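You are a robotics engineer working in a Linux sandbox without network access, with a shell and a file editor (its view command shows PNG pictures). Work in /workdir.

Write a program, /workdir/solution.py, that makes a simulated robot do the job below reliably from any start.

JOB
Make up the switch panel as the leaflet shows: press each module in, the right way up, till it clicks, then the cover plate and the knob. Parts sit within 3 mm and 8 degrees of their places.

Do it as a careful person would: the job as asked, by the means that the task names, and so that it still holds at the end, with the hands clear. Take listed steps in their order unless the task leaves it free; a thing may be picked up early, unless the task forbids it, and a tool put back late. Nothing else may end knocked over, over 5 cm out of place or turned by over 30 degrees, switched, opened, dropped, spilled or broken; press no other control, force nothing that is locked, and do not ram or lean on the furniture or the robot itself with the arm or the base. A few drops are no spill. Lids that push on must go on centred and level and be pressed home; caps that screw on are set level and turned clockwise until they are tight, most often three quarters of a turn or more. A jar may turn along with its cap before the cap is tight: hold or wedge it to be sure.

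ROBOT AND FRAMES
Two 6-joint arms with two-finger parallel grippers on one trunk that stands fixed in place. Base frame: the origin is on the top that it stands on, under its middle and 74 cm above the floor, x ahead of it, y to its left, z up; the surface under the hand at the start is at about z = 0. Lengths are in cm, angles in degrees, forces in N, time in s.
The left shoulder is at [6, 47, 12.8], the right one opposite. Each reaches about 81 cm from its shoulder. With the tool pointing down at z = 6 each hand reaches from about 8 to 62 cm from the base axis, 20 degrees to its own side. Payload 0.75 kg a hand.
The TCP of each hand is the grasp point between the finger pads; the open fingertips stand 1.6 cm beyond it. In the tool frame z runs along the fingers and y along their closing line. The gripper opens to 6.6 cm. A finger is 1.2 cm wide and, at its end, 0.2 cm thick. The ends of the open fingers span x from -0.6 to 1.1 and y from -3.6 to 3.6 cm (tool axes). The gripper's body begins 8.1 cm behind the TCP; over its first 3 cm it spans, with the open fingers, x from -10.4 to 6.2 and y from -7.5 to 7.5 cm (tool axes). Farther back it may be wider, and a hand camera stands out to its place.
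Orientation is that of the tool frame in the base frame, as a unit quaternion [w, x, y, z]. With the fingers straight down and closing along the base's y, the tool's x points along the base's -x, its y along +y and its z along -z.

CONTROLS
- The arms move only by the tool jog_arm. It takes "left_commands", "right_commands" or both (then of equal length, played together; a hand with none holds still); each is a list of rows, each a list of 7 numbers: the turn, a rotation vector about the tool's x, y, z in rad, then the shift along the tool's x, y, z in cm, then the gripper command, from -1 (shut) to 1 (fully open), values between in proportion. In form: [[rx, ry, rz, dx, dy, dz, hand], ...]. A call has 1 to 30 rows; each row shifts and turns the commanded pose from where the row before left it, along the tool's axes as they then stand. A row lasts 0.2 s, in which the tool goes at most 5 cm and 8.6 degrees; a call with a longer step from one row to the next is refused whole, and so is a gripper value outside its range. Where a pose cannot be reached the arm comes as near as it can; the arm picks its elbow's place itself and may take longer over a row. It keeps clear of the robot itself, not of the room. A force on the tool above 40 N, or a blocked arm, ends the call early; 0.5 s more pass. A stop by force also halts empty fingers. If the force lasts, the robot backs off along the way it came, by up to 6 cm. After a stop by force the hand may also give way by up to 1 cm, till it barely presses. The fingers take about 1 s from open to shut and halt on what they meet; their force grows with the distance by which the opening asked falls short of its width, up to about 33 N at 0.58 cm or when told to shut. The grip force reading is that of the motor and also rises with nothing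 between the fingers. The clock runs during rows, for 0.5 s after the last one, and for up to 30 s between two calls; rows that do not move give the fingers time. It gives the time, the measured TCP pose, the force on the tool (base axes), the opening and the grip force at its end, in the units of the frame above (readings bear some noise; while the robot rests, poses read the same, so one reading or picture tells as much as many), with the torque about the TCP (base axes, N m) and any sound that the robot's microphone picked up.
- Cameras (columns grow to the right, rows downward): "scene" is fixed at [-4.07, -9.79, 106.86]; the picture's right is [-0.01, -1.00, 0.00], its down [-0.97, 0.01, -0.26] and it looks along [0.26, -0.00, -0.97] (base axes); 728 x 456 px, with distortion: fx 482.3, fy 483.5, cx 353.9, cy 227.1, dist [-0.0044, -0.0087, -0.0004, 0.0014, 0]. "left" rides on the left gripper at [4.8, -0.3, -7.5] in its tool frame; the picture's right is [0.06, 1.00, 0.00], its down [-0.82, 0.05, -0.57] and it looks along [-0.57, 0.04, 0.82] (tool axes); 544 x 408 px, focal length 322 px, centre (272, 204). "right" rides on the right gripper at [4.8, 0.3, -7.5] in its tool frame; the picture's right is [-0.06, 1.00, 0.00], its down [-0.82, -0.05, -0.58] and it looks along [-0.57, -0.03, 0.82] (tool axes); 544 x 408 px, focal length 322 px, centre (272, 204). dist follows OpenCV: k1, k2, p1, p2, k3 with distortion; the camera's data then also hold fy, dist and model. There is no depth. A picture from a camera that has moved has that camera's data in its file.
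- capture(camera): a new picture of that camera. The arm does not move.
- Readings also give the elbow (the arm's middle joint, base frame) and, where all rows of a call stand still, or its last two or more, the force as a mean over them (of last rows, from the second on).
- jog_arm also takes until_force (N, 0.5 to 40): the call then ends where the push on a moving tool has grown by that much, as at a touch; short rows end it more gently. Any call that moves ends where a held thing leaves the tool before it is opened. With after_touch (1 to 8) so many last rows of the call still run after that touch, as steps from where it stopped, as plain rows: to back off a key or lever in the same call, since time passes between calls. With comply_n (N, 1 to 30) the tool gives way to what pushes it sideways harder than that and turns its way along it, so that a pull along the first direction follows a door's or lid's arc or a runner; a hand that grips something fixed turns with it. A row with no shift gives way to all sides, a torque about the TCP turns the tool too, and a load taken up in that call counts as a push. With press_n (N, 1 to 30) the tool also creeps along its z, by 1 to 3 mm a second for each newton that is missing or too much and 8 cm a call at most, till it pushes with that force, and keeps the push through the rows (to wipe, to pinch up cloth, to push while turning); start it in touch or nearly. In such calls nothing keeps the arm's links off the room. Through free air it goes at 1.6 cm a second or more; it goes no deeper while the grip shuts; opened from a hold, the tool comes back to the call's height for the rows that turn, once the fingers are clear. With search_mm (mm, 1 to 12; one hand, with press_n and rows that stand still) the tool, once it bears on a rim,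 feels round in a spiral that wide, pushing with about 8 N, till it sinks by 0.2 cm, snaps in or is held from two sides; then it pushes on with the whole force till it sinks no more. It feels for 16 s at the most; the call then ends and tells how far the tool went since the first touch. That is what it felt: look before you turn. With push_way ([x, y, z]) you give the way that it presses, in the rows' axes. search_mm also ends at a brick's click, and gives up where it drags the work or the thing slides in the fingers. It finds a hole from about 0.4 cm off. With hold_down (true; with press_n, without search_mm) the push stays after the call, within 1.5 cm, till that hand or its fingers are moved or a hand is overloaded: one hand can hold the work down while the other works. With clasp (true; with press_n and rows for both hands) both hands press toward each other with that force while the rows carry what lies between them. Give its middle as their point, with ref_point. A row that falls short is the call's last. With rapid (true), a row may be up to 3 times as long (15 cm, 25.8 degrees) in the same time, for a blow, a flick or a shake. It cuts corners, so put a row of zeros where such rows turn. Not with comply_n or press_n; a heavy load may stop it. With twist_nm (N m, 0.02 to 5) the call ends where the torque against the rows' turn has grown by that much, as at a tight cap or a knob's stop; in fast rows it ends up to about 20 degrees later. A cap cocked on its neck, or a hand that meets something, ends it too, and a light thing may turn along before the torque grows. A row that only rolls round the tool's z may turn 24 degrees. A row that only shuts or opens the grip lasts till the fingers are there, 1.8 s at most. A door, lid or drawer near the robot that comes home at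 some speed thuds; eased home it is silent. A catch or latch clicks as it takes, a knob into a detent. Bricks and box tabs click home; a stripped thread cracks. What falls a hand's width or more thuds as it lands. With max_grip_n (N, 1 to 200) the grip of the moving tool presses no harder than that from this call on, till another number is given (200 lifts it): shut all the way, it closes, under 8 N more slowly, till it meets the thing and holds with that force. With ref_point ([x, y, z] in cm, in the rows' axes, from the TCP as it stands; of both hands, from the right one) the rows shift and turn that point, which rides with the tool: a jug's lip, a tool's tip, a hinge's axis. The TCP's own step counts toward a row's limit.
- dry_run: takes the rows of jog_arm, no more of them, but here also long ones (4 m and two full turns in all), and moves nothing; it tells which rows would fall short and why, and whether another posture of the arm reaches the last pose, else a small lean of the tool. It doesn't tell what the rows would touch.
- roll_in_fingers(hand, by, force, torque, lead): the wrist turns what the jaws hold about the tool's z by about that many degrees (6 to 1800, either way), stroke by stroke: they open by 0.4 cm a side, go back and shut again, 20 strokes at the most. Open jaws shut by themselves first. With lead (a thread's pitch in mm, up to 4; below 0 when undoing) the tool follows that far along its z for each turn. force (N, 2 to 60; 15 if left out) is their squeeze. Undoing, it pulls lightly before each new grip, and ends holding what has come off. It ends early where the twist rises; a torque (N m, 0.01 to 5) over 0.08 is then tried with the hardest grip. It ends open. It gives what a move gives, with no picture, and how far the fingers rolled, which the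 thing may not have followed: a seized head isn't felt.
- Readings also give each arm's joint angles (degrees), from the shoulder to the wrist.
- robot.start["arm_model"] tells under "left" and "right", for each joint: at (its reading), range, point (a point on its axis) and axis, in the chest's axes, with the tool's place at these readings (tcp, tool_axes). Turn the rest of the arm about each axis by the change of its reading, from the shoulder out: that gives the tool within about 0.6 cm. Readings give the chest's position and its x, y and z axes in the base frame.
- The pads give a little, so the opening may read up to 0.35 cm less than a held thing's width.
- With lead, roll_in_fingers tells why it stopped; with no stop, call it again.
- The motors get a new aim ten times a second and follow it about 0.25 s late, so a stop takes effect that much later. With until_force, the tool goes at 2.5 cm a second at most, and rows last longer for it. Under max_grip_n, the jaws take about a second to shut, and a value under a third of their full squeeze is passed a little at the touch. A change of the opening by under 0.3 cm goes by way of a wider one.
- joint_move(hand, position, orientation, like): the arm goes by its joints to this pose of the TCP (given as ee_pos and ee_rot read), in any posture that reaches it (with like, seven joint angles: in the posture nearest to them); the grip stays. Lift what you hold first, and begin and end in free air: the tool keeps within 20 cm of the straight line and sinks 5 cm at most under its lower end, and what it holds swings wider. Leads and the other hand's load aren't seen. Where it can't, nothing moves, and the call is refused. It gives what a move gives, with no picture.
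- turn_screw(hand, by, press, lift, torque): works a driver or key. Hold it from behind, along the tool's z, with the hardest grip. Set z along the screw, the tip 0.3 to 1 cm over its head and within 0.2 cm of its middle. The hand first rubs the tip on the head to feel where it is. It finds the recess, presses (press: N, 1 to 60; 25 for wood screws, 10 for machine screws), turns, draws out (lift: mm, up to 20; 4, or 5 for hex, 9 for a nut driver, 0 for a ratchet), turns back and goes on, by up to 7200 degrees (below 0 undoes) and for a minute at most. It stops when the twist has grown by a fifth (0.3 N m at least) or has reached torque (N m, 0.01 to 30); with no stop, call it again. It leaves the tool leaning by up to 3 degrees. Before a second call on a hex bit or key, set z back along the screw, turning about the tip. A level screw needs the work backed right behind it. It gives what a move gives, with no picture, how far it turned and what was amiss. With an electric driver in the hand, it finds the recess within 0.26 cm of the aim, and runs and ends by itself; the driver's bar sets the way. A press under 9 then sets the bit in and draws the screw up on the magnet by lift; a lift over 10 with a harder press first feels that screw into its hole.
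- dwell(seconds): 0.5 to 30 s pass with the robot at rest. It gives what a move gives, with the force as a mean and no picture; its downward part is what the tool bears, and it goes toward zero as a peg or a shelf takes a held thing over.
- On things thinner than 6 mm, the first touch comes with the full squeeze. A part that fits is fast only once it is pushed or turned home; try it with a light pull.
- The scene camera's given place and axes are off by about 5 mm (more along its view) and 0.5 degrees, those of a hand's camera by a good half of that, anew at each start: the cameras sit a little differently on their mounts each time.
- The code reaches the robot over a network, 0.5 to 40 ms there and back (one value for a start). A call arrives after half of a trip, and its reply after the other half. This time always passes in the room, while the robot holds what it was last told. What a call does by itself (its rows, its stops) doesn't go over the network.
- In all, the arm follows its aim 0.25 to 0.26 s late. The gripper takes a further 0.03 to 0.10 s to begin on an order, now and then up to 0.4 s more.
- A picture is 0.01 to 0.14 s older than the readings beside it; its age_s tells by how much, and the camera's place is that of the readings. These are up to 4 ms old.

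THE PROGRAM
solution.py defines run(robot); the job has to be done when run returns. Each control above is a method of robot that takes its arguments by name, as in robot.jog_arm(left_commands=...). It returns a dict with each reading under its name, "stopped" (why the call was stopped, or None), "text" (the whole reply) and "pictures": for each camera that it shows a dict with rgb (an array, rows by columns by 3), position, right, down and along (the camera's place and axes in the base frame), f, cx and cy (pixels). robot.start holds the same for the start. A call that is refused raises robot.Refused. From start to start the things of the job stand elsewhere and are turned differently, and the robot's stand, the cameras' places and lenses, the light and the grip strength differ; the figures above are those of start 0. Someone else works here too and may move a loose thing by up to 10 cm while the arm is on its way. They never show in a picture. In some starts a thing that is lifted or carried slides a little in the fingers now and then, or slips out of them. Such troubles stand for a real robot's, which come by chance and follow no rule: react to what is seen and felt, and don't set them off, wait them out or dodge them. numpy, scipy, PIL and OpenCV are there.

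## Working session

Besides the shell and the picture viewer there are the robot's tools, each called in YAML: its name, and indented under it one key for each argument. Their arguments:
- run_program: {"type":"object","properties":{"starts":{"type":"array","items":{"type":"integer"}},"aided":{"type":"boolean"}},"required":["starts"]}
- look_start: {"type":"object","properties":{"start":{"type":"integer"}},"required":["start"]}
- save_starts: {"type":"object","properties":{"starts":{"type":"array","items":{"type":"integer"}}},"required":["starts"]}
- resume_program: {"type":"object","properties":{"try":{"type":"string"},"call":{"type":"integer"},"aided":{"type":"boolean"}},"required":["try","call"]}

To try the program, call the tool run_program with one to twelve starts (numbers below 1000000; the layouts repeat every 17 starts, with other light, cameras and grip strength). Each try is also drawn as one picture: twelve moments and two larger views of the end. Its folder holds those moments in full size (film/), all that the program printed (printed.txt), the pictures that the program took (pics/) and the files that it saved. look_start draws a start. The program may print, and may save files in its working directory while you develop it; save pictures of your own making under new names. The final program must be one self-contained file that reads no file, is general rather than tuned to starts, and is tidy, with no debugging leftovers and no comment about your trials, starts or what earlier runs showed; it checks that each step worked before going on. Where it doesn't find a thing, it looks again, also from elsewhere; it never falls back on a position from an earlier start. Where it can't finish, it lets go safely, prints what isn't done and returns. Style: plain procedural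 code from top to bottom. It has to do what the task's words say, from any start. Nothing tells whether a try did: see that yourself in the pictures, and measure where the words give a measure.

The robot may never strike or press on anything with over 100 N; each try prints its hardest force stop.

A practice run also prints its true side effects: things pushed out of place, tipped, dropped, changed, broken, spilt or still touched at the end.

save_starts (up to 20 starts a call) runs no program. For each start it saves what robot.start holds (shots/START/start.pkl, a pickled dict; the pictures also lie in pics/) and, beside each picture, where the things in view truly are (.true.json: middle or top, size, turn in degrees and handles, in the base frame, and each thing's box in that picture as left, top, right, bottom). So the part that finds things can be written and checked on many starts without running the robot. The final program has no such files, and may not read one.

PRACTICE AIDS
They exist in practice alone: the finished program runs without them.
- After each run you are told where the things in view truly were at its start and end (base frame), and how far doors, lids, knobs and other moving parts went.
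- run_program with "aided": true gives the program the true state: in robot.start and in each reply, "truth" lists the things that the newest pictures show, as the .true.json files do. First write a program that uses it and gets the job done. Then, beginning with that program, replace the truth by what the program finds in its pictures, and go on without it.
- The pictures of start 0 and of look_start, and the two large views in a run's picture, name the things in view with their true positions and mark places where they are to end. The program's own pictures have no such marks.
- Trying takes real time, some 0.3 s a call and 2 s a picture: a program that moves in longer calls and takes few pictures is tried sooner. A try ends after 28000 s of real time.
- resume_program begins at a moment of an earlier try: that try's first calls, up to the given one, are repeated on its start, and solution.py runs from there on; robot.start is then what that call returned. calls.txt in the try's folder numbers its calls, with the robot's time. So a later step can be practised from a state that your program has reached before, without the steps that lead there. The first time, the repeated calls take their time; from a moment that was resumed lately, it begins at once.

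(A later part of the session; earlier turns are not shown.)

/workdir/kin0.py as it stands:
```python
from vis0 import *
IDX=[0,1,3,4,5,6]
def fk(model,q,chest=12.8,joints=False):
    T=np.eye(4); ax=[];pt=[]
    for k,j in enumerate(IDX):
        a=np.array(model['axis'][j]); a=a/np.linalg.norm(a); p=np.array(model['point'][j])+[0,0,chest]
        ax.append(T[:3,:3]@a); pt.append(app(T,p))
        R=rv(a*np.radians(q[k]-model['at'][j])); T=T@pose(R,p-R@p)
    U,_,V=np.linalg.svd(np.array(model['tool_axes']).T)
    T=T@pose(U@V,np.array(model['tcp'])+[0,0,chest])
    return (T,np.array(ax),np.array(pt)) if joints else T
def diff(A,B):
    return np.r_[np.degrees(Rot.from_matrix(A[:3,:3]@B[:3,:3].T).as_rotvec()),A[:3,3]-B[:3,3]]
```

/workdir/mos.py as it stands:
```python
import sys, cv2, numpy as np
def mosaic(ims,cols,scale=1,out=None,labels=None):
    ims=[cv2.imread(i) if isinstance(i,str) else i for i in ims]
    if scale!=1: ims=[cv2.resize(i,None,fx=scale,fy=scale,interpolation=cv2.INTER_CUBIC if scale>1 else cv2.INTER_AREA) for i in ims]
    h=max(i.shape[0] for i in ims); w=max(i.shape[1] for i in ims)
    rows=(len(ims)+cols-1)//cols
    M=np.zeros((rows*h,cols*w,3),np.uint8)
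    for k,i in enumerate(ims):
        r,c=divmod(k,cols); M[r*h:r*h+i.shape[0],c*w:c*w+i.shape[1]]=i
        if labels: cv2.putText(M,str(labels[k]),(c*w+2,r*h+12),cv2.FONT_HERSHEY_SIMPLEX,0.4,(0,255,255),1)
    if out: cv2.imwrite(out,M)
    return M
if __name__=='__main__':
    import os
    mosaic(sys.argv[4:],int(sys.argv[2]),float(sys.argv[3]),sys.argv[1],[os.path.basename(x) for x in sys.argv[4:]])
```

```bash
cd /workdir && cat src/c_vision.py dev.py
```

```text
# ---------------------------------------------------------------- pictures


def given_place(picture):
    left, _, right = np.linalg.svd(np.stack([picture["right"], picture["down"], picture["along"]], 1))
    place = moved(*picture["position"])
    place[:3, :3] = left @ right
    return place


def pixels(view, points):
    """Where points given in the camera's frame show in its picture."""
    depth = np.maximum(points[..., 2], 0.3)
    x, y = points[..., 0] / depth, points[..., 1] / depth
    if "dist" in view:
        k1, k2, p1, p2, k3 = view["dist"]
        r = np.minimum(x * x + y * y, 2.0)
        gain = 1 + r * (k1 + r * (k2 + r * k3))
        x, y = x * gain + 2 * p1 * x * y + p2 * (r + 2 * x * x), y * gain + p1 * (r + 2 * y * y) + 2 * p2 * x * y
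    return np.stack([view["f"] * x + view["cx"] - 0.5, view.get("fy", view["f"]) * y + view["cy"] - 0.5], -1)


def world_pixels(view, points):
    return pixels(view, carry(inverse(view["place"]), points))


def sample(image, at):
    return cv2.remap(image, at[..., 0].astype(np.float32), at[..., 1].astype(np.float32), cv2.INTER_LINEAR)


def fill_hull(image, at, value):
    hull = cv2.convexHull(np.clip(at, -4000, 4000).astype(np.float32))
    cv2.fillConvexPoly(image, np.round(hull * 8).astype(np.int32), value, cv2.LINE_8, 3)


def soft_step(value, width):
    return 0.5 + 0.5 * np.tanh(value / (2 * width))


def make_view(picture, place):
    """A picture with its camera's place and, for each pixel, its likeness to table, light, dark and warm."""
    view = {key: picture[key] for key in ("f", "fy", "cx", "cy", "dist") if key in picture}
    rgb = np.asarray(picture["rgb"], np.float32)
    smooth = cv2.GaussianBlur(rgb, (0, 0), 0.9) + 4
    teal = np.log((smooth[..., 1] + smooth[..., 2]) / (2 * smooth[..., 0]))
    light = np.log(smooth[..., 1])
    lit = smooth[..., 1] > 45
    table = lit & (abs(teal - np.percentile(teal[lit], 95)) < 0.1)
    teal -= np.median(teal[table])
    light -= np.median(light[table])
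    is_table, is_warm, is_light = soft_step(teal + 0.14, 0.025), soft_step(-teal - 0.55, 0.05), soft_step(light + 0.12, 0.07)
    neutral = (1 - is_table) * (1 - is_warm)
    view.update(place=place, rgb=rgb, free=np.ones(rgb.shape[:2], np.float32),
                grey=cv2.GaussianBlur(rgb.mean(2), (0, 0), 0.7),
                classes=np.dstack([is_table, neutral * is_light, neutral * (1 - is_light), is_warm]).astype(np.float32))
    return view


def blocked(view, hulls, margin=3):
    """The view's map of usable pixels, less the given convex bodies of the world."""
    free = np.ones_like(view["free"])
    for points in hulls:
        local = carry(inverse(view["place"]), points)
        if local[:, 2].max() > 0.5:
            fill_hull(free, pixels(view, local), 0)
    return cv2.erode(free, np.ones((2 * margin + 1, 2 * margin + 1))) * view["free"]


def layers(solids, local):
    """Solids from the farthest to the nearest, for a part posed in the camera's frame."""
    above = inverse(local)[2, 3] > max(points[:, 2].max() for points, _ in solids[:2])
    return solids if above else solids[::-1]


def inside(polygon, at):
    sides = np.roll(polygon, -1, 0) - polygon
    offsets = at[:, None] - polygon[None]
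    return (sides[:, 0] * offsets[..., 1] - sides[:, 1] * offsets[..., 0] >= 0).all(1)


def outline(view, solids, local, free):
    """Points on a part's visible outlines, their outward normals in the picture and the step in shade there."""
    drawn = []
    for points, paint in layers(solids, local):
        at = pixels(view, carry(local, points))
        order = cv2.convexHull(at.astype(np.float32), returnPoints=False).ravel()
        drawn.append((points[order], at[order], paint))
    points, normals, owners = [], [], []
    for index, (corners, at, _) in enumerate(drawn):
        for a, b, from_a, to_b in zip(corners, np.roll(corners, -1, 0), at, np.roll(at, -1, 0)):
            length = norm(to_b - from_a)
            if length < 1.0:
                continue
            count = int(np.clip(length / 6, 1, 60))
            points.append(a + ((np.arange(count) + 0.5) / count)[:, None] * (b - a))
            normals.append(np.tile(np.array([to_b[1] - from_a[1], from_a[0] - to_b[0]]) / length, (count, 1)))
            owners.append(np.full(count, index))
    points, normals, owners = np.vstack(points), np.vstack(normals), np.concatenate(owners)
    in_camera = carry(local, points)
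    at = pixels(view, in_camera)
    shades = np.array([SHADE[paint] for _, _, paint in drawn] + [SHADE[None]])
    within, beyond = np.full(len(at), -1), np.full(len(at), -1)
    for index, (_, polygon, _) in enumerate(drawn):
        if len(polygon) > 2:
            within[inside(polygon, at - 0.3 * normals)] = index
            beyond[inside(polygon, at + 0.6 * normals)] = index
    step = np.sign(shades[beyond] - shades[owners])
    keep = (within <= owners) & (step != 0) & (in_camera[:, 2] > 1) & (sample(free, at[None])[0] > 0.99)
    return points[keep], normals[keep] * step[keep, None]


def nearest_edges(view, at, normals, reach):
    """Offset along each normal to the best edge that gets lighter that way, and whether there is one."""
    steps = np.arange(-reach - 1.5, reach + 1.6, 0.5)
    across = np.stack([-normals[:, 1], normals[:, 0]], 1)
    line = at[:, None] + steps[None, :, None] * normals[:, None]
    profile = sum(sample(view["grey"], line + side * across[:, None]) for side in (-1.2, 0, 1.2)) / 3
    rise = profile[:, 2:] ** 2 - profile[:, :-2] ** 2
    contrast = np.log((profile[:, 2:] + 20) / (profile[:, :-2] + 20))
    steps = steps[1:-1]
    peaks = (rise[:, 1:-1] >= rise[:, :-2]) & (rise[:, 1:-1] >= rise[:, 2:])
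    merit = peaks * np.sqrt(np.clip(contrast[:, 1:-1], 0, 0.25)) * np.exp(-0.5 * (steps[1:-1] / reach) ** 2)
    rows, best = np.arange(len(at)), merit.argmax(1) + 1
    before, peak, after = rise[rows, best - 1], rise[rows, best], rise[rows, best + 1]
    offsets = steps[best] + 0.25 * np.clip((before - after) / np.minimum(before - 2 * peak + after, -1e-6), -1, 1)
    return offsets, (merit.max(1) > 0) & (contrast[rows, best] > 0.025)


def best_shift(view, solids, starts, free, reach):
    """Of the given poses in the camera's frame, each slid about in the picture, the one that lies best on edges."""
    smooth = cv2.GaussianBlur(np.log(view["grey"] + 20), (0, 0), 1.6)
    slope = np.dstack([cv2.Sobel(smooth, cv2.CV_32F, 1, 0), cv2.Sobel(smooth, cv2.CV_32F, 0, 1)]) / 8
    slope *= (free / (np.linalg.norm(slope, axis=2) + 0.015))[..., None]
    half = reach // 2
    slope = np.pad(slope[::2, ::2], ((half + 1, half + 1), (half + 1, half + 1), (0, 0)))
    best_score, best = -np.inf, starts[0]
    for local in starts:
        points, normals = outline(view, solids, local, np.ones_like(free))
        score = np.zeros((2 * half + 1, 2 * half + 1))
        for (u, v), normal in zip(np.round(pixels(view, carry(local, points)) / 2).astype(int) + 1, normals):
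            score += slope[v:v + 2 * half + 1, u:u + 2 * half + 1] @ normal
        score /= np.sqrt(len(points) + 1)
        if score.max() > best_score:
            v, u = np.unravel_index(score.argmax(), score.shape)
            turn = np.degrees(np.array([(half - v) * 1.86, (u - half) * 1.8, 0]) / view["f"])
            best_score, best = score.max(), pose(turn) @ local
    return best


def fit_edges(view, solids, expected, pivot, slack, free, start=None, reaches=(6, 4, 3, 2, 2)):
    """Pose of a part that lays its outlines on the picture's edges.

    The part may turn and shift from its expected pose by about slack, along the axes of the pose pivot.
    Also gives the share of outline that found an edge and what the edges alone tell about the six values.
    """
    to_camera, on_pivot = inverse(view["place"]) @ pivot, inverse(pivot) @ expected
    values = np.zeros(6) if start is None else six(inverse(pivot) @ start @ inverse(on_pivot))
    prior = np.diag(1 / np.asarray(slack, float) ** 2)
    share, told = 0.0, np.zeros((6, 6))

    def local(v):
        return to_camera @ pose(v[:3], v[3:]) @ on_pivot

    for reach in reaches:
        points, normals = outline(view, solids, local(values), free)
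        if len(points) < 12:
            return expected, 0.0, np.zeros((6, 6))
        at = pixels(view, carry(local(values), points))
        offsets, found = nearest_edges(view, at, normals, reach)
        targets = at + offsets[:, None] * normals
        slopes = np.stack([((pixels(view, carry(local(values + step), points)) - at) * normals).sum(1) * 1e3
                           for step in np.eye(6) * 1e-3], 1)
        for _ in range(4):
            miss = ((targets - pixels(view, carry(local(values), points))) * normals).sum(1)
            weights = found / (1 + (miss / (0.25 * reach)) ** 2) / (0.5 * reach) ** 2
            told = slopes.T @ (slopes * weights[:, None])
            values = values + np.linalg.solve(told + prior, slopes.T @ (weights * miss) - prior @ values)
        share = float(np.mean(found & (abs(miss) < 1.2)))
    return view["place"] @ local(values), share, told


def close_up(view, centre, scale, size):
    """A made-up camera at the view's place that looks straight at a point, with the map of its pixels."""
    eye = view["place"][:3, 3]
    along = (centre - eye) / norm(centre - eye)
    right = np.cross(view["place"][:3, 1], along)
    right /= norm(right)
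    place = moved(*eye)
    place[:3, :3] = np.stack([right, np.cross(along, right), along], 1)
    camera = {"place": place, "f": scale * norm(centre - eye), "cx": size / 2, "cy": size / 2}
    u, v = np.meshgrid(*2 * [(np.arange(size) + 0.5 - size / 2) / camera["f"]])
    return camera, world_pixels(view, carry(place, 50 * np.dstack([u, v, np.ones_like(u)])))


def paint_part(camera, solids, place, image, colours):
    local = inverse(camera["place"]) @ place
    for points, paint in layers(solids, local):
        fill_hull(image, pixels(camera, carry(local, points)), colours[paint])
    return image


# ---------------------------------------------------------------- finding the loose parts

MATCH = {"white": (-1, 1, -0.4, 0.8), "dark": (-0.5, -0.8, 0.8, -0.8), "knob": (-1, 1, 0.4, -1)}
HALO = (0, -1, -0.35, -0.3)
LYING = {"plain": (turned(y=87), turned(x=77), turned(x=180)),
         "blank": (turned(y=87), turned(x=77), turned(x=180)),
         "socket": (turned(y=87), turned(x=77), turned(x=180)),
         "charger": (turned(y=87), turned(x=77), turned(x=180)),
         "knob": (turned(x=90),)}
FAMILY = {"blank": ("blank", "plain", "red", "amber"), "socket": WIDE, "charger": ("charger",), "knob": ("knob",)}


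def middle(kind):
    return np.array([0, 0, 0.8 if kind == "knob" else 1.7])


def resting(kind, attitude, x, y, floor=0.0):
    """Pose of a part in this attitude that rests on the floor with its middle over x, y."""
    place = attitude @ moved(*-middle(kind))
    lowest = min(carry(place, points)[:, 2].min() for points, _ in SOLIDS[kind][:2])
    return moved(x, y, floor - lowest) @ place


def match_shape(view, free, x, y, attitudes, floor=0.0):
    """The shape and pose, out of the given (shape, attitude) pairs, that explain most of the picture near x, y."""
    scale, size, slide = 6, 84, 13
    camera, lookup = close_up(view, np.array([x, y, floor + 1.7]), scale, size)
    seen = sample(free, lookup)
    classes = sample(view["classes"], lookup) * seen[..., None]
    best = None
    for shape, attitude in attitudes:
        place = resting(shape, attitude, x, y, floor)
        weights = paint_part(camera, SOLIDS[shape][:2], place, np.zeros((size, size, 4), np.float32), MATCH)
        body = (weights[..., 0] < 0).astype(np.uint8)
        weights[cv2.dilate(body, np.ones((7, 7))) > cv2.dilate(body, np.ones((3, 3)))] = HALO
        inner = np.s_[slide:-slide, slide:-slide]
        scores = cv2.matchTemplate(classes, weights[inner], cv2.TM_CCORR)
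        if best is None or scores.max() > best[0]:
            v, u = np.unravel_index(scores.argmax(), scores.shape)
            ideal = weights[inner].max(2)
            shown = float((ideal * seen[v:v + len(ideal), u:u + len(ideal)]).sum())
            best = (float(scores.max()), shape, place, u - slide, v - slide, shown, shown / float(ideal.sum()))
    score, shape, place, u, v, shown, share = best
    centre, eye = carry(place, middle(shape)), camera["place"][:3, 3]
    ray = centre - eye + camera["place"][:3, :3] @ (u / scale, v / scale, 0)
    shift = eye + ray * (centre[2] - eye[2]) / ray[2] - centre
    return {"kind": shape, "place": moved(*shift) @ place, "score": score / scale ** 2,
            "match": score / max(shown, 1.0), "shown": share}


def read_face(view, free, shape, place):
    """Kind of module and way up that best explain the marks on a face, and how clearly they do."""
    scale, size = 16, 112
    centre = carry(place, (0, 0, FACE_HEIGHT))
    camera, lookup = close_up(view, centre, scale, size)
    pixel = scale * norm(centre - view["place"][:3, 3]) / view["f"]
    blur = np.hypot(1.0, 0.9 * pixel)
    seen = np.log(cv2.GaussianBlur(sample(view["rgb"], lookup), (0, 0), 1.0) + 8)
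    border = 0.2 + 0.8 * pixel / scale
    face = np.zeros((size, size), np.float32)
    fill_hull(face, world_pixels(camera, carry(place, slab(half_width(shape) - border, 2.25 - border, FACE_HEIGHT + 0.1))), 1)
    v, u = np.nonzero(face * sample(free, lookup) > 0.99)
    if len(u) < 60:
        return shape, place, 0.0
    u0, v0 = (u - size / 2) / size, (v - size / 2) / size
    trend = np.linalg.qr(np.stack([np.ones(len(u)), u0, v0, u0 * u0, u0 * v0, v0 * v0], 1))[0]

    def detail(values):
        level = values.mean(1, keepdims=True)
        colour = values - level - (np.log(view["white"]) - np.log(view["white"]).mean())
        return np.c_[level - trend @ (trend.T @ level), colour - colour.mean(0)].ravel()

    view.setdefault("white", np.ones(3))
    seen = detail(seen[v, u])
    costs = []
    for kind, yaw in itertools.product(FAMILY[shape], (0, 90, 180, 270)):
        if yaw in (90, 270) and kind not in WIDE or yaw == 180 and kind in ("blank", "amber"):
            continue
        drawn = np.full((size, size, 3), TINT[SOLIDS[kind][1][1]], np.float32)
        paint_part(camera, SOLIDS[kind][1:], place @ turned(z=yaw), drawn, TINT)
        drawn = detail(np.log(cv2.GaussianBlur(drawn, (0, 0), blur) + 0.04)[v, u])
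        gain = np.clip(drawn @ seen / (drawn @ drawn + 1e-9), 0.55, 1.3)
        costs.append((float(np.sum((seen - gain * drawn) ** 2)), kind, yaw))
    costs.sort()
    return costs[0][1], place @ turned(z=costs[0][2]), costs[1][0] / costs[0][0] - 1


def refine_part(view, free, part, lying=False):
    centre = moved(*carry(part["place"], middle(part["kind"])))
    tilt = 8 if lying else 0.4
    place, share, _ = fit_edges(view, SOLIDS[part["kind"]], part["place"], centre, (tilt, tilt, 10, 0.5, 0.5, 0.15), free,
                                reaches=view["reaches"])
    part.update(place=place, edges=share)


def examine(view, free, x, y):
    """The part near x, y, as it stands or lies, or None."""
    upright = [(shape, turned(z=yaw)) for shape, span in (("blank", 180), ("socket", 90), ("charger", 180), ("knob", 1))
               for yaw in range(0, span, 10)]
    part = match_shape(view, free, x, y, upright)
    if part["match"] < 0.45 or part["shown"] < 0.4:
        return None
    part["range"] = norm(part["place"][:3, 3] - view["place"][:3, 3]) / view["f"]
    view["reaches"] = [max(2, r * min(1, 0.045 / part["range"])) for r in (8, 5, 3, 2)]
    refine_part(view, free, part)
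    part["clear"] = 1.0
    if part["kind"] != "knob":
        shape = part["kind"]
        part["kind"], part["place"], part["clear"] = read_face(view, free, shape, part["place"])
        refine_part(view, free, part)
    return part


def table_grid(step, z):
    x, y = np.meshgrid(np.arange(-14, 66, step), np.arange(-70, 70, step))
    return np.dstack([x, y, np.full(x.shape, z)])


def find_parts(view, free):
    """All loose parts that a picture shows."""
    grid = table_grid(0.25, 2.2)
    local = carry(inverse(view["place"]), grid)
    stuff = sample((view["classes"][..., 1:] * (1, 0.7, 1)).sum(2).astype(np.float32) * free, pixels(view, local))
    stuff *= (local[..., 2] > 1) & (np.linalg.norm(local, axis=2) < 0.35 * view["f"] if "dist" in view else np.linalg.norm(local, axis=2) < 48)
    heap = cv2.GaussianBlur(stuff, (0, 0), 4)
    peaks = (heap == cv2.dilate(heap, np.ones((17, 17)))) & (heap > 0.3) & (cv2.blur(stuff, (41, 41)) < 0.6)
    parts = [examine(view, free, x, y) for x, y, _ in grid[peaks]]
    kept = []
    for part in sorted(filter(None, parts), key=lambda p: -p["score"]):
        if all(norm((part["place"] - other["place"])[:2, 3]) > 2.5 for other in kept):
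            kept.append(part)
    return kept


# ---------------------------------------------------------------- finding the frame, the cover plate and the leaflet


def match_plate(view, free, z, weigh):
    """Place on a level plane where a plate's template, turned to face the robot roughly, matches best."""
    step = 0.4
    grid = table_grid(step, z)
    classes = sample(view["classes"] * free[..., None], world_pixels(view, grid))
    x, y = np.meshgrid(*2 * [np.arange(-38, 39) * step])
    best = (-np.inf, None)
    for yaw in range(-141, -38, 3):
        local = carry(turned(z=-yaw), np.dstack([x, y, 0 * x]))
        weights = weigh(abs(local[..., 0]), abs(local[..., 1])).astype(np.float32)
        scores = cv2.matchTemplate(classes, weights, cv2.TM_CCORR) / weights.max(2).sum()
        if scores.max() > best[0]:
            row, column = np.unravel_index(scores.argmax(), scores.shape)
            best = (float(scores.max()), moved(*grid[row + 38, column + 38]) @ turned(z=yaw))
    return best


def frame_weights(x, y):
    top = (x < FRAME_HALF[0]) & (y < FRAME_HALF[1])
    slots = (x < 9) & (abs(y - ROW_Y) < 1.9)
    around = ~top & (x < FRAME_HALF[0] + 2) & (y < FRAME_HALF[1] + 2)
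    return (np.multiply.outer(top & ~slots, (-1, 1, 0, -1)) + np.multiply.outer(slots, (-1.5, 0.3, 0.6, -1))
            + np.multiply.outer(around, (0.5, -1, -0.3, 1)))


def cover_weights(x, y):
    whole = (x < 10.4) & (y < 7.8)
    windows = (x < 9.05) & (abs(y - ROW_Y) < 2.3)
    around = ~whole & (x < 11.6) & (y < 9)
    return np.multiply.outer(whole & ~windows, (-1, 1, -1, -1)) + np.multiply.outer(windows | around, (0.5, -1, 0, 0.5))


def find_leaflet(view, free, frame):
    """Pose of the middle of the leaflet's front foot."""
    face = [(x, 0.364 * z, z) for x in np.arange(-20.25, 21, 1.5) for z in (0.8, 3)]
    face += [(x, 0.364 * z, z) for x in (-20.2, 20.2) for z in np.arange(1, 12.0)]
    around = [(x, -1.0, 0) for x in np.arange(-20.25, 21, 1.5)]
    around += [(x, 0.364 * z, z) for x in (-21.8, 21.8) for z in np.arange(1, 8.0)]
    offsets = np.stack(np.meshgrid(np.arange(-16, 16, 0.6), np.arange(-25, 25, 0.6), [0.0]), -1).reshape(-1, 1, 3)
    offsets = offsets + (frame[0, 3] + 24, frame[1, 3], 0)
    light = (view["classes"][..., 1] - view["classes"][..., 0]) * free
    best = (-np.inf, None)
    for yaw in range(-120, -59, 2):
        values = sample(light, world_pixels(view, offsets + carry(turned(z=yaw), face + around)))
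        scores = (values[:, :len(face)].mean(1) - values[:, len(face):].mean(1)) / 2
        if scores.max() > best[0]:
            best = (float(scores.max()), moved(*offsets[scores.argmax(), 0]) @ turned(z=yaw))
    return best

import pickle, json, time, sys, glob
for f in sorted(glob.glob('/workdir/src/[a-y]_*.py')): exec(compile(open(f).read(),f,'exec'))
from mos import mosaic
np.set_printoptions(precision=2,suppress=True,linewidth=200)
def show(view,items,sc=2,free=None,im=None):
    if im is None: im=cv2.resize(view['rgb'].astype(np.uint8)[...,::-1],None,fx=sc,fy=sc,interpolation=cv2.INTER_CUBIC)
    for solids,place in items:
        pts,n=outline(view,solids,inverse(view['place'])@place,view['free'] if free is None else free)
        for q in (world_pixels(view,carry(place,pts))+0.5)*sc-0.5: cv2.circle(im,tuple(np.round(q*8).astype(int)),8,(0,255,255),-1,cv2.LINE_AA,3)
    return im
```

```bash
cd /workdir && cat core1.py exp.py
```

```text
import numpy as np, cv2, pickle, time, sys
from scipy.spatial.transform import Rotation as Rot
from scipy.optimize import least_squares
sys.path.insert(0,'/workdir')
from kin0 import *
LOG=[]; ARM={}; W={}
G0=np.array([20.16,14.95,3.65,1.868,0.125,2.25]); PP,PD,_=samples(panel_segs(G0))
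def rec(tag,r,**k):
    r.update(k); LOG.append((tag,r)); return r
def tool(az,pitch=0,roll=0):
    return rz(az)@np.diag([-1,1,-1.])@rv([0,np.radians(pitch),0])@rv([np.radians(roll),0,0])
def ik(M,T,q):
    q=np.array(q,float)
    for it in range(40):
        A,ax,pt=fk(M,q,joints=True); e=diff(T,A)
        if np.abs(e).max()<1e-4: return q
        J=np.vstack([ax.T,np.cross(ax,A[:3,3]-pt).T*np.pi/180]); d=np.linalg.solve(J.T@J+1e-5*np.eye(6),J.T@e); q+=d*min(1,15/np.abs(d).max())
    return None
def setup(robot):
    W['robot']=robot; s=robot.start; rec('start',s)
    for h in ('left','right'):
        M=s['arm_model'][h]; q=np.array(M['at'])[IDX]; T=fk(M,q)
        ARM[h]=dict(h=h,M=M,q=q,qc=q.copy(),C=T,g=1.0,X=inv(T)@campose(s['pictures'][h]),x=np.zeros(12),obs=[],dir=np.zeros(6))
def note(r):
    for h,a in ARM.items():
        a['r']=r; a['q']=ik(a['M'],toolpose(r,h),np.array(r[h+'_joint angles'])[IDX])
def rows_to(a,Ts,g=None):
    rows=[]; A=a['C']
    if g is not None: a['g']=g
    for T in Ts:
        D=inv(A)@T; w=Rot.from_matrix(D[:3,:3]).as_rotvec(); n=int(max(np.linalg.norm(w)/0.145,np.linalg.norm(D[:3,3])/4.8))+1; A0=A
        for k in range(1,n+1):
            B=A0@pose(rv(w*k/n),D[:3,3]*k/n); E=inv(A)@B; A=B
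            rows.append([*map(float,Rot.from_matrix(E[:3,:3]).as_rotvec()),*map(float,E[:3,3]),float(a['g'])])
    return rows
def send(a,Ts,g=None,**kw):
    rows=rows_to(a,Ts,g)
    for k in range(0,len(rows),30):
        r=rec('jog',W['robot'].jog_arm(**{a['h']+'_commands':rows[k:k+30]},**kw),cmd=Ts[-1],hand=a['h'],kw=kw); note(r)
        if r['stopped']: print('STOP',r['stopped']); break
    a['C']=Ts[-1]; a['qc']=ik(a['M'],a['C'],a['q'])
    if r['stopped'] and 'measured' in r['stopped']: a['C']=fk(a['M'],a['q']); a['qc']=a['q'].copy()
    return r
def true_tool(a,q=None): return fk(a['M'],(a['q'] if q is None else q)+a['x'][:6])
def mount(a,x=None):
    x=a['x'] if x is None else x
    return a['X']@pose(rv(np.radians(x[6:9])),x[9:12])
def seed(a,T):
    s=1 if a['h']=='right' else -1; w=T[:3,3]-20.7*T[:3,2]; az=np.degrees(np.arctan2(w[1]+47*s,w[0]-6))
    yaw=np.degrees(np.arctan2(-T[1,0],-T[0,0])); j6=(s*(az-yaw)+180)%360-180
    return np.array([s*az,15,85,0,80,j6])
def solve(a,T):
    q=ik(a['M'],T,seed(a,T)); return None if q is None else q-a['x'][:6]
DEAD=np.array([0.33,0.7,0.5,0.2,0.22,0.45])
def sag(a,q):
    T,ax,pt=fk(a['M'],q,joints=True); d=pt[3]; com=app(T,[0,0,-15])
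    t2=np.cross(com-pt[1],[0,0,-1])@ax[1]; t3=np.cross(com-pt[2],[0,0,-1])@ax[2]
    return np.array([0,-1.15*t2/47,-0.5*t3/30,0,0,0])
def travel(a,T,g=None):
    q0=a['q']; q1=solve(a,T); n=int(np.abs(q1-q0).max()/6)+2; z0=fk(a['M'],q0)[2,3]; z1=fk(a['M'],q1)[2,3]; Ts=[]
    for k in range(1,n+1):
        s=k/n; q=q0+(q1-q0)*s; A=fk(a['M'],q); B=fk(a['M'],q+sag(a,q)+DEAD*np.clip((q1-q0)/0.5,-1,1)); B[2,3]+=max(0,z0+(z1-z0)*s-A[2,3]); Ts.append(B)
    return send(a,Ts+[Ts[-1]],g)
def line(a,T,g=None,step=1.0,**kw):
    A=true_tool(a); D=inv(A)@T; w=Rot.from_matrix(D[:3,:3]).as_rotvec(); n=int(max(np.linalg.norm(D[:3,3])/step,np.linalg.norm(w)/0.1))+1; Ts=[]; qp=a['q']
    off=a['qc']-a['q']
    for k in range(1,n+1):
        q=ik(a['M'],A@pose(rv(w*k/n),D[:3,3]*k/n),qp)-a['x'][:6]; e=q-qp; qp=q
        off=np.where(np.abs(e)*n>0.06,sag(a,q)+DEAD*np.sign(e),off); Ts.append(fk(a['M'],q+off))
    return send(a,Ts+[Ts[-1]],g,**kw)
def settle(a,T,n=4,tol=0.08):
    for k in range(n):
        e=diff(T,true_tool(a))
        if np.linalg.norm(e[3:])<tol and np.linalg.norm(e[:3])<0.6: break
        q=solve(a,T); e=q-a['q']; off=a['qc']-a['q']; full=sag(a,q)+DEAD*np.sign(e)
        new=np.where((full-off)*np.sign(e)>0,full,off); new=np.where(np.abs(e)>0.06,q+new,a['qc'])
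        B=fk(a['M'],new); send(a,[B,B])
    e=diff(T,true_tool(a)); print('settle',k,e); return e
def snap(c):
    r=W['robot'].capture(camera=c); p=r['pictures'][c]
    if c!='scene':
        a=ARM[c]; p['q']=ik(a['M'],campose(p)@inv(a['X']),a['q']); p['cam']=true_tool(a,p['q'])@mount(a); p['x']=a['x'].copy()
    else: p['cam']=campose(p)
    rec('cap',r); W['truth']=r.get('truth'); return p
def calibrate(P0):
    def res(x):
        out=[x[24:26]/1.5,x[26:27]/0.1,x[27:28]/1.0]; P=pose(rz(x[27])@P0[:3,:3],P0[:3,3]+x[24:27])
        for k,a in enumerate(ARM.values()):
            y=x[12*k:12*k+12]; out+=[y[:6]/[.7,.7,.7,2,2,2],y[6:]/0.3]
            for q,T in a['obs']: out.append(diff(fk(a['M'],q+y[:6])@mount(a,y)@T,P)/([.1]*3+[.03]*3))
        return np.concatenate(out)
    s=least_squares(res,np.r_[ARM['left']['x'],ARM['right']['x'],0,0,0,0],loss='soft_l1',f_scale=2); x=s.x
    ARM['left']['x']=x[:12]; ARM['right']['x']=x[12:24]; W['P']=pose(rz(x[27])@P0[:3,:3],P0[:3,3]+x[24:27]); return s
def calib_arm(a,P0):
    s=1 if a['h']=='right' else -1
    for k,(az,pitch,roll,z,du) in enumerate([(65,0,0,20,0),(0,5,12,17,0),(-80,0,-8,17,0),(45,10,15,14,2),(160,5,-8,18,0),(90,-12,0,12,2),(-110,20,0,16,0),(110,5,-15,14,3)]):
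        R=tool(s*az,pitch,roll*s); look=P0[:3,3]+[0,-s*du,0]; d=R@np.array([-0.45,0,0.89]); c=look-d*(z+7.5-look[2])/-d[2]
        T=pose(R,c-R@np.array([4.8,0,-7.5]))
        if solve(a,T) is None: print('no ik'); continue
        travel(a,T); p=snap(a['h']); m=fingermask(p); T0=inv(p['cam'])@W['P']
        T1=coarse(p,T0,PP,PD,m,48 if k<2 else 16)
        T1,_,_,ok,r=refine(p,T1,PP,PD,m); print(a['h'],k,ok.sum(),diff(p['cam']@T1,W['P']))
        a['obs'].append((p['q'],T1)); calibrate(P0)
    print(a['x'],W['P'][:3,3])
def park(a):
    s=1 if a['h']=='right' else -1
    travel(a,pose(tool(0),[32,-48*s,26]))
def find(name,k=0): return [t for t in W['truth'] if t['name'].startswith(name)][k]
def run(robot):
    setup(robot)
    try: main(robot)
    finally: pickle.dump((LOG,ARM,{k:v for k,v in W.items() if k!='robot'}),open('log.pkl','wb'))
def main(robot):
    L,R=ARM['left'],ARM['right']
    park(L); park(R); snap('scene'); truth=W['truth']
    P0=pose(rz(-90),(27.7,-4.6,5.1)); W['P']=P0
    calib_arm(R,P0); park(R); calib_arm(L,P0)
    W['truth']=truth
    for name,k in (('plain',3),('socket',0),('grey',0)):
        W['truth']=truth; t=find(name,k); c=np.array(t['centre']); az=(t['yaw']+60+90)%180-90-60
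        z=(3.05-1.0 if name!='grey' else 0.5)+1.6
        T=pose(tool(az),[c[0],c[1],z])
        travel(L,pose(t=(0,0,10))@T,0.8); snap('left')
        line(L,pose(t=(0,0,3))@T); settle(L,pose(t=(0,0,3))@T); snap('left')
        line(L,T); settle(L,T); snap('left')
        r=send(L,[L['C']],-1); print(r['left_width'],r['left_grip_force']); snap('left')
        line(L,pose(t=(0,0,16))@T,step=2); snap('left')
        for az in (-90,0):
            travel(L,pose(tool(az),[28,5,22])); snap('left')
            for pitch,dy,zc in ((-62,8,24),(-80,7,20)):
                Rr=tool(90,pitch); tgt=np.array([28,5,19.3]); d=Rr@np.array([-0.35,0,0.93]); cam=tgt-d*(dy+5)
                travel(R,pose(Rr,cam-Rr@np.array([4.8,0,-7.5])+[0,-10,0]))
                travel(R,pose(Rr,cam-Rr@np.array([4.8,0,-7.5]))); snap('right')
            travel(R,pose(Rr,cam-Rr@np.array([4.8,0,-7.5])+[0,-12,0]))
        travel(L,pose(t=(0,0,10))@T); line(L,T); send(L,[L['C']],0.8); line(L,pose(t=(0,0,10))@T,step=2)
```

```bash
cd /workdir && cat kin0.py vis0.py; cat t8.py; python3 -c "
import pickle
s=pickle.load(open('shots/0/start.pkl','rb'))
print(s.keys()); import pprint; pprint.pprint(s['arm_model']); print(s['text'][:1500])
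print({k:(v if k!='rgb' else None) for k,v in s['pictures']['scene'].items()})
"; ls shots/0/pics; head -c 2500 shots/0/pics/*scene*.true.json
```

```text
from vis0 import *
IDX=[0,1,3,4,5,6]
def fk(model,q,chest=12.8,joints=False):
    T=np.eye(4); ax=[];pt=[]
    for k,j in enumerate(IDX):
        a=np.array(model['axis'][j]); a=a/np.linalg.norm(a); p=np.array(model['point'][j])+[0,0,chest]
        ax.append(T[:3,:3]@a); pt.append(app(T,p))
        R=rv(a*np.radians(q[k]-model['at'][j])); T=T@pose(R,p-R@p)
    U,_,V=np.linalg.svd(np.array(model['tool_axes']).T)
    T=T@pose(U@V,np.array(model['tcp'])+[0,0,chest])
    return (T,np.array(ax),np.array(pt)) if joints else T
def diff(A,B):
    return np.r_[np.degrees(Rot.from_matrix(A[:3,:3]@B[:3,:3].T).as_rotvec()),A[:3,3]-B[:3,3]]
import numpy as np, cv2, pickle
from scipy.spatial.transform import Rotation as Rot
from scipy.ndimage import map_coordinates
np.set_printoptions(precision=3,suppress=True,linewidth=200)
def pose(R=np.eye(3),t=(0,0,0)):
    T=np.eye(4); T[:3,:3]=R; T[:3,3]=t; return T
def rv(v): return Rot.from_rotvec(v).as_matrix()
def rz(d): return rv([0,0,np.radians(d)])
def inv(T): return pose(T[:3,:3].T,-T[:3,:3].T@T[:3,3])
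def app(T,p): return np.asarray(p)@T[:3,:3].T+T[:3,3]
def campose(p):
    R=np.stack([p['right'],p['down'],p['along']],1); U,_,V=np.linalg.svd(R); return pose(U@V,p['position'])
def proj(p,X):
    x=X[...,0]/X[...,2]; y=X[...,1]/X[...,2]
    if 'dist' in p:
        k1,k2,p1,p2,k3=p['dist']; r=x*x+y*y; s=1+k1*r+k2*r*r+k3*r**3
        x,y=x*s+2*p1*x*y+p2*(r+2*x*x), y*s+p1*(r+2*y*y)+2*p2*x*y
    return np.stack([p['f']*x+p['cx'],p.get('fy',p['f'])*y+p['cy']],-1)-0.5
def toolpose(r,h):
    q=r[h+'_ee_rot']; return pose(Rot.from_quat([q[1],q[2],q[3],q[0]]).as_matrix(),r[h+'_ee_pos'])
def rect(x0,x1,y0,y1,z,sign):
    c=[(x0,y0,z),(x1,y0,z),(x1,y1,z),(x0,y1,z)]
    return [(c[i],c[(i+1)%4],sign) for i in range(4)]
ROWS=([1,1,1,1,1,1,2],[1,1,1,2,1,2])
def panel_segs(g):
    W,H,r,hl,t,p=g
    S=rect(-W/2,W/2,-H/2,H/2,0,1)
    for row,v in zip(ROWS,(r,-r)):
        u=-4*p
        for n in row:
            S+=rect(u+t/2,u+n*p-t/2,v-hl,v+hl,0,-1); u+=n*p
    return S
def samples(S,counts=None,step=0.4):
    P=[];D=[];cs=[]
    for k,(a,b,s) in enumerate(S):
        a=np.array(a,float);b=np.array(b,float); L=np.linalg.norm(b-a)
        n=counts[k] if counts else max(1,int(L/step)); cs.append(n)
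        f=(np.arange(n)+0.5)/n; f=0.08+0.84*f if L<5 else f
        P.append(a+f[:,None]*(b-a)); D.append(np.tile((b-a)/L*s,(n,1)))
    return np.vstack(P),np.vstack(D),cs
def normals(p,T,P,D):
    q=proj(p,app(T,P)); d=proj(p,app(T,P+0.02*D))-q; d/=np.linalg.norm(d,axis=1,keepdims=True)
    return q,np.stack([d[:,1],-d[:,0]],1),d
def grayof(p,s=0.7):
    g=p['rgb'].astype(np.float32).mean(2); return cv2.GaussianBlur(g,(0,0),s)
def fingermask(p):
    g=grayof(p,1.5); c=cv2.GaussianBlur(p['rgb'].astype(np.float32),(0,0),1.5)
    m=((g<48)).astype(np.uint8); m=cv2.morphologyEx(m,cv2.MORPH_OPEN,np.ones((7,7)))
    n,l=cv2.connectedComponents(m); keep=np.isin(l,[x for x in (l[400,30],l[400,530],l[260,5],l[260,538]) if x])
    return cv2.dilate(keep.astype(np.uint8),np.ones((9,9)))>0
def search(g,q,n,d,rng,mask=None):
    s=np.arange(-rng-1,rng+1.01,0.5)
    prof=0
    for o in (-1.5,0,1.5):
        xy=q[:,None]+s[None,:,None]*n[:,None]+o*d[:,None]
        prof=prof+cv2.remap(g,xy[...,0].astype(np.float32),xy[...,1].astype(np.float32),cv2.INTER_LINEAR,borderMode=cv2.BORDER_REPLICATE)/3
    gr=prof[:,2:]-prof[:,:-2]; s=s[1:-1]
    k=np.argmax(gr[:,1:-1]*np.exp(-0.5*(s[1:-1]/rng)**2),1)+1; i=np.arange(len(q))
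    a,b,c=gr[i,k-1],gr[i,k],gr[i,k+1]
    off=s[k]+0.5*np.clip(0.5*(a-c)/np.minimum(a-2*b+c,-1e-6),-1,1)
    ok=(b>2.5)&(q[:,0]>4)&(q[:,0]<g.shape[1]-5)&(q[:,1]>4)&(q[:,1]<g.shape[0]-5)
    if mask is not None:
        qi=np.clip(np.round(q).astype(int),0,[g.shape[1]-1,g.shape[0]-1]); ok&=~mask[qi[:,1],qi[:,0]]
    return off,ok,b
def coarse(p,T,P,D,mask,R=48):
    g=grayof(p,2.0); gx=cv2.Sobel(g,cv2.CV_32F,1,0)/8; gy=cv2.Sobel(g,cv2.CV_32F,0,1)/8
    m=np.hypot(gx,gy)+1.5; gx/=m; gy/=m; gx[mask]=0; gy[mask]=0
    gx=np.pad(gx[::2,::2],200); gy=np.pad(gy[::2,::2],200)
    best=(-1,)
    cen=np.array([0,0,0.]); dist=np.linalg.norm(T[:3,3])
    for ang in (-6,-3,0,3,6):
      for dz in (-2,-1,0,1):
        T2=pose(rz(ang))@pose(t=(0,0,dz))@T
        q,n,d=normals(p,T2,P,D); k=(np.abs(q[:,0]-272)<330)&(np.abs(q[:,1]-204)<260)&(app(T2,P)[:,2]>1)
        qi=np.round(q[k]/2).astype(int)+200; S=0; r=R//2
        for (x,y),(a,b) in zip(qi,n[k]): S=S+a*gx[y-r:y+r+1,x-r:x+r+1]+b*gy[y-r:y+r+1,x-r:x+r+1]
        j=np.unravel_index(np.argmax(S),S.shape)
        if S[j]>best[0]: best=(S[j],pose(rv([-(j[0]-r)*2/p['f']*0.92,(j[1]-r)*2/p['f']*0.88,0]))@T2)
    return best[1]
def refine(p,T,P,D,mask,rngs=(10,8,6,4,3,2,2)):
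    g=grayof(p)
    for rng in rngs:
        q,n,d=normals(p,T,P,D); off,ok,b=search(g,q,n,d,rng,mask); ok&=app(T,P)[:,2]>1
        tgt=q+off[:,None]*n
        for it in range(4):
            q=proj(p,app(T,P)); r=((tgt-q)*n).sum(1)
            J=np.stack([((proj(p,app(T@pose(rv(e[:3]),e[3:]),P))-q)*n).sum(1)/1e-4 for e in np.eye(6)*1e-4],1)
            w=ok/(1+(r/(0.2*rng))**2)
            x=np.linalg.solve(J.T@(J*w[:,None])+1e-3*np.eye(6),J.T@(w*r)); T=T@pose(rv(x[:3]),x[3:])
    return T,tgt,n,ok&(np.abs(r)<1.0),r
def draw(p,T,S,sc=2,im=None,col=(0,255,255)):
    if im is None: im=cv2.resize(p['rgb'][...,::-1],None,fx=sc,fy=sc,interpolation=cv2.INTER_CUBIC)
    for s in S:
        X=app(T,np.linspace(s[0],s[1],12))
        if X[:,2].min()<0.5: continue
        q=(proj(p,X)+0.5)*sc-0.5
        cv2.polylines(im,[np.round(q*16).astype(np.int32)],False,col,1,cv2.LINE_AA,4)
    return im
exec(open('dev.py').read())
ims=[]; PAN={}
for i in range(17):
    d=pickle.load(open(f'shots/{i}/start.pkl','rb')); p=d['pictures']['scene']; v=make_view(p,given_place(p))
    th=json.load(open(f'shots/{i}/pics/000_scene.true.json'))['things']
    t=time.time(); s,F=match_plate(v,v['free'],FRAME_TOP,frame_weights)
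    F2,sh,_=fit_edges(v,SOLIDS['frame'][:1],F,F,(0.1,0.1,3,1,1,0.02),v['free'],reaches=(4,3,2))
    s2,C=match_plate(v,v['free'],2.4,cover_weights); s3,Lf=find_leaflet(v,v['free'],F2)
    print(i,f'frame {s:.2f} {sh:.2f}',F2[:2,3],round(heading(F2),1),f'cover {s2:.2f}',C[:2,3],round(heading(C)),[(x['centre'][:2],x['yaw']) for x in th if x['name'].startswith('white')],f'leaf {s3:.2f}',carry(Lf,(0,9.65,0))[:2],round(heading(Lf)),[(x['centre'][:2],x['yaw']) for x in th if x['name'].startswith('leaf')],round(time.time()-t,1))
    PAN[i]=(F2,C,Lf,th)
pickle.dump(PAN,open('pan.pkl','wb'))
dict_keys(['stopped', 'text', 'time_s', 'left_ee_pos', 'left_ee_rot', 'left_force', 'left_moment', 'left_width', 'left_grip_force', 'left_joint angles', 'left_elbow', 'right_ee_pos', 'right_ee_rot', 'right_force', 'right_moment', 'right_width', 'right_grip_force', 'right_joint angles', 'right_elbow', 'chest position', 'chest axes', 'pictures', 'arm_model'])
{'left': {'at': [22.77, -4.11, 0.0, 93.4, -0.06, 91.88, 22.56],
          'axis': [[0.0, 0.0, -1.0],
                   [0.387, 0.9221, 0.0],
                   [0.0, 0.0, 0.0],
                   [0.387, 0.9221, 0.0],
                   [-0.922, 0.387, -0.0124],
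                   [0.387, 0.9221, 0.0011],
                   [0.0184, -0.0089, 0.9998]],
          'point': [[6.0, 47.0, -4.8],
                    [6.0, 47.0, 0.0],
                    [6.0, 47.0, 0.0],
                    [9.5, 45.53, 30.35],
                    [27.94, 37.79, 30.6],
                    [37.16, 33.92, 30.73],
                    [36.96, 34.02, 20.25]],
          'range': [[-175.0, 175.0],
                    [-104.0, 70.0],
                    [0.0, 0.0],
                    [2.0, 178.0],
                    [-175.0, 175.0],
                    [-105.0, 126.0],
                    [-175.0, 175.0]],
          'slides': [False, False, False, False, False, False, False],
          'tcp': [36.8, 34.1, 10.76],
          'tool_axes': [[-0.9998, 0.0026, 0.0176],
                        [0.0028, 1.0, 0.0089],
                        [-0.0176, 0.0089, -0.9998]]},
 'right': {'at': [0.09, -3.85, 0.0, 94.58, -0.11, 90.49, 0.1],
           'axis': [[0.0, 0.0, 1.0],
                    [-0.0016, 1.0, 0.0],
                    [0.0, 0.0, 0.0],
                    [-0.0016, 1.0, 0.0],
                    [0.9999, 0.0016, -0.0127],
                    [-0.0016, 1.0, -0.0019],
                    [-0.0212, -0.0019, -0.9998]],
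           'point': [[6.0, -47.0, -4.8],
                     [6.0, -47.0, 0.0],
                     [6.0, -47.0, 0.0],
                     [9.93, -46.99, 30.34],
                     [29.93, -46.96, 30.08],
                     [39.92, -46.95, 29.96],
                     [39.7, -46.97, 19.48]],
           'range': [[-175.0, 175.0],
                     [-104.0, 70.0],
                     [0.0, 0.0],
                     [2.0, 178.0],
                     [-175.0, 175.0],
                     [-105.0, 126.0],
                     [-175.0, 175.0]],
           'slides': [False, False, False, False, False, False, False],
           'tcp': [39.51, -46.98, 9.99],
           'tool_axes': [[-0.9998, 0.0011, 0.0204],
                         [0.001, 1.0, -0.0019],
                         [-0.0204, -0.0019, -0.9998]]}}
time_s: 0.0
left_ee_pos: [36.81, 34.11, 23.57]
left_ee_rot: [-0.009, 0.002, 1.0, 0.004]
left_force: [0.0, -0.5, -0.2]
left_moment: [-0.02, 0.01, 0.0]
left_width: 6.59
left_grip_force: 0.1
left_joint angles: [22.8, -4.1, 0.0, 93.4, -0.1, 91.9, 22.6]
left_elbow: [9.5, 45.5, 43.21]
right_ee_pos: [39.5, -47.0, 22.81]
right_ee_rot: [-0.011, 0.001, 1.0, -0.001]
right_force: [-0.7, 0.3, -0.3]
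right_moment: [0.03, -0.01, -0.01]
right_width: 6.59
right_grip_force: 0.1
right_joint angles: [0.1, -3.9, 0.0, 94.6, -0.1, 90.5, 0.1]
right_elbow: [9.9, -47.0, 43.1]
chest position: [-0.01, 0.02, 12.82]
chest axes: [[1.0, 0.0, 0.0], [0.0, 1.0, 0.0], [0.0, 0.0, 1.0]]
{'position': array([ -4.07,  -9.79, 106.86]), 'right': array([-0.0059, -1.    ,  0.    ]), 'down': array([-0.9664,  0.0057, -0.2569]), 'along': array([ 0.2569, -0.0015, -0.9664]), 'f': 482.3, 'cx': 353.9, 'cy': 227.1, 'fy': 483.5, 'dist': array([-0.0044, -0.0087, -0.0004,  0.0014,  0.    ]), 'model': 'radial', 'age_s': 0.087, 'rgb': None}
000_left.json
000_left.png
000_left.true.json
000_right.json
000_right.png
000_right.true.json
000_scene.json
000_scene.png
000_scene.true.json
{"time_s": 0.0, "things": [{"name": "plain rocker module", "centre": [12.8, 6.0, 1.7], "size": [2.2, 4.5, 3.5], "yaw": -96.0, "tilt": 0, "foot_top_z": [0.0, 3.5], "box": [271, 260, 285, 282]}, {"name": "plain rocker module", "centre": [5.5, -19.1, 1.7], "size": [2.2, 4.5, 3.5], "yaw": -83.0, "tilt": 0, "foot_top_z": [0.0, 3.5], "box": [386, 294, 400, 316]}, {"name": "plain rocker module", "centre": [24.2, 26.2, 1.7], "size": [2.2, 4.5, 3.5], "yaw": -166.0, "tilt": 0, "foot_top_z": [0.0, 3.5], "box": [178, 214, 201, 230]}, {"name": "plain rocker module", "centre": [30.8, 24.4, 1.7], "size": [2.2, 4.5, 3.5], "yaw": 125.0, "tilt": 0, "foot_top_z": [0.0, 3.5], "box": [190, 182, 210, 205]}, {"name": "red-lit rocker module", "centre": [15.8, -27.8, 1.8], "size": [2.2, 4.5, 3.6], "yaw": -141.0, "tilt": 0, "foot_top_z": [0.0, 3.6], "box": [420, 247, 442, 268]}, {"name": "blank module", "centre": [0.8, 13.6, 1.5], "size": [2.2, 4.5, 3.0], "yaw": 61.0, "tilt": 0, "foot_top_z": [0.0, 3.1], "box": [229, 316, 250, 340]}, {"name": "fan regulator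 module", "centre": [41.1, 9.9, 2.1], "size": [4.4, 4.5, 4.1], "yaw": 144.0, "tilt": 0, "foot_top_z": [0.0, 4.2], "box": [252, 139, 278, 166]}, {"name": "black charger module", "centre": [37.9, 19.7, 1.5], "size": [2.2, 4.5, 3.0], "yaw": -89.0, "tilt": 0, "foot_top_z": [0.0, 3.1], "box": [217, 155, 229, 175]}, {"name": "amber lamp module", "centre": [9.8, -35.3, 1.7], "size": [2.2, 4.5, 3.4], "yaw": -10.0, "tilt": 0, "foot_top_z": [0.0, 3.5], "box": [456, 278, 479, 292]}, {"name": "red-lit rocker module", "centre": [21.4, 14.8, 1.8], "size": [2.2, 4.5, 3.6], "yaw": 73.0, "tilt": 0, "foot_top_z": [0.0, 3.6], "box": [231, 222, 248, 245]}, {"name": "socket module", "centre": [30.5, 13.8, 1.5], "size": [4.4, 4.5, 3.0], "yaw": -171.0, "tilt": 0, "foot_top_z": [0.0, 3.1], "box": [235, 183, 257, 207]}, {"name": "red-lit rocker module", "centre": [25.0, -41.9, 1.8], "size": [2.2, 4.5, 3.6], "yaw": -85.0, "tilt": 0, "foot_top_z": [0.0, 3.6], "box": [484, 207, 500, 228]}, {"name": "socket module", "centre": [37.9, 27.9, 1.5], "size": [4.4, 4.5, 3.0], "yaw": 76.0, "tilt": 0, "foot_top_z": [0.0, 3.1], "box": [174, 153, 201, 177]}, {"name": "grey regulator knob", "centre": [7.8, 22.0, 0.8], "size": [2.4, 2.4, 1.6], "yaw": -98.0, "tilt": 0, "foot_top_z": [0.0, 1.6], "box": [199, 290, 211, 302]}, {"name": "white cover plate", "centre": [36.8, -27.3, 2.0], "size": [20.8, 15.6, 0.8], "yaw": -92.0, "tilt": 0, "foot_top_z": [1.6, 2.4], "box": [380,
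```

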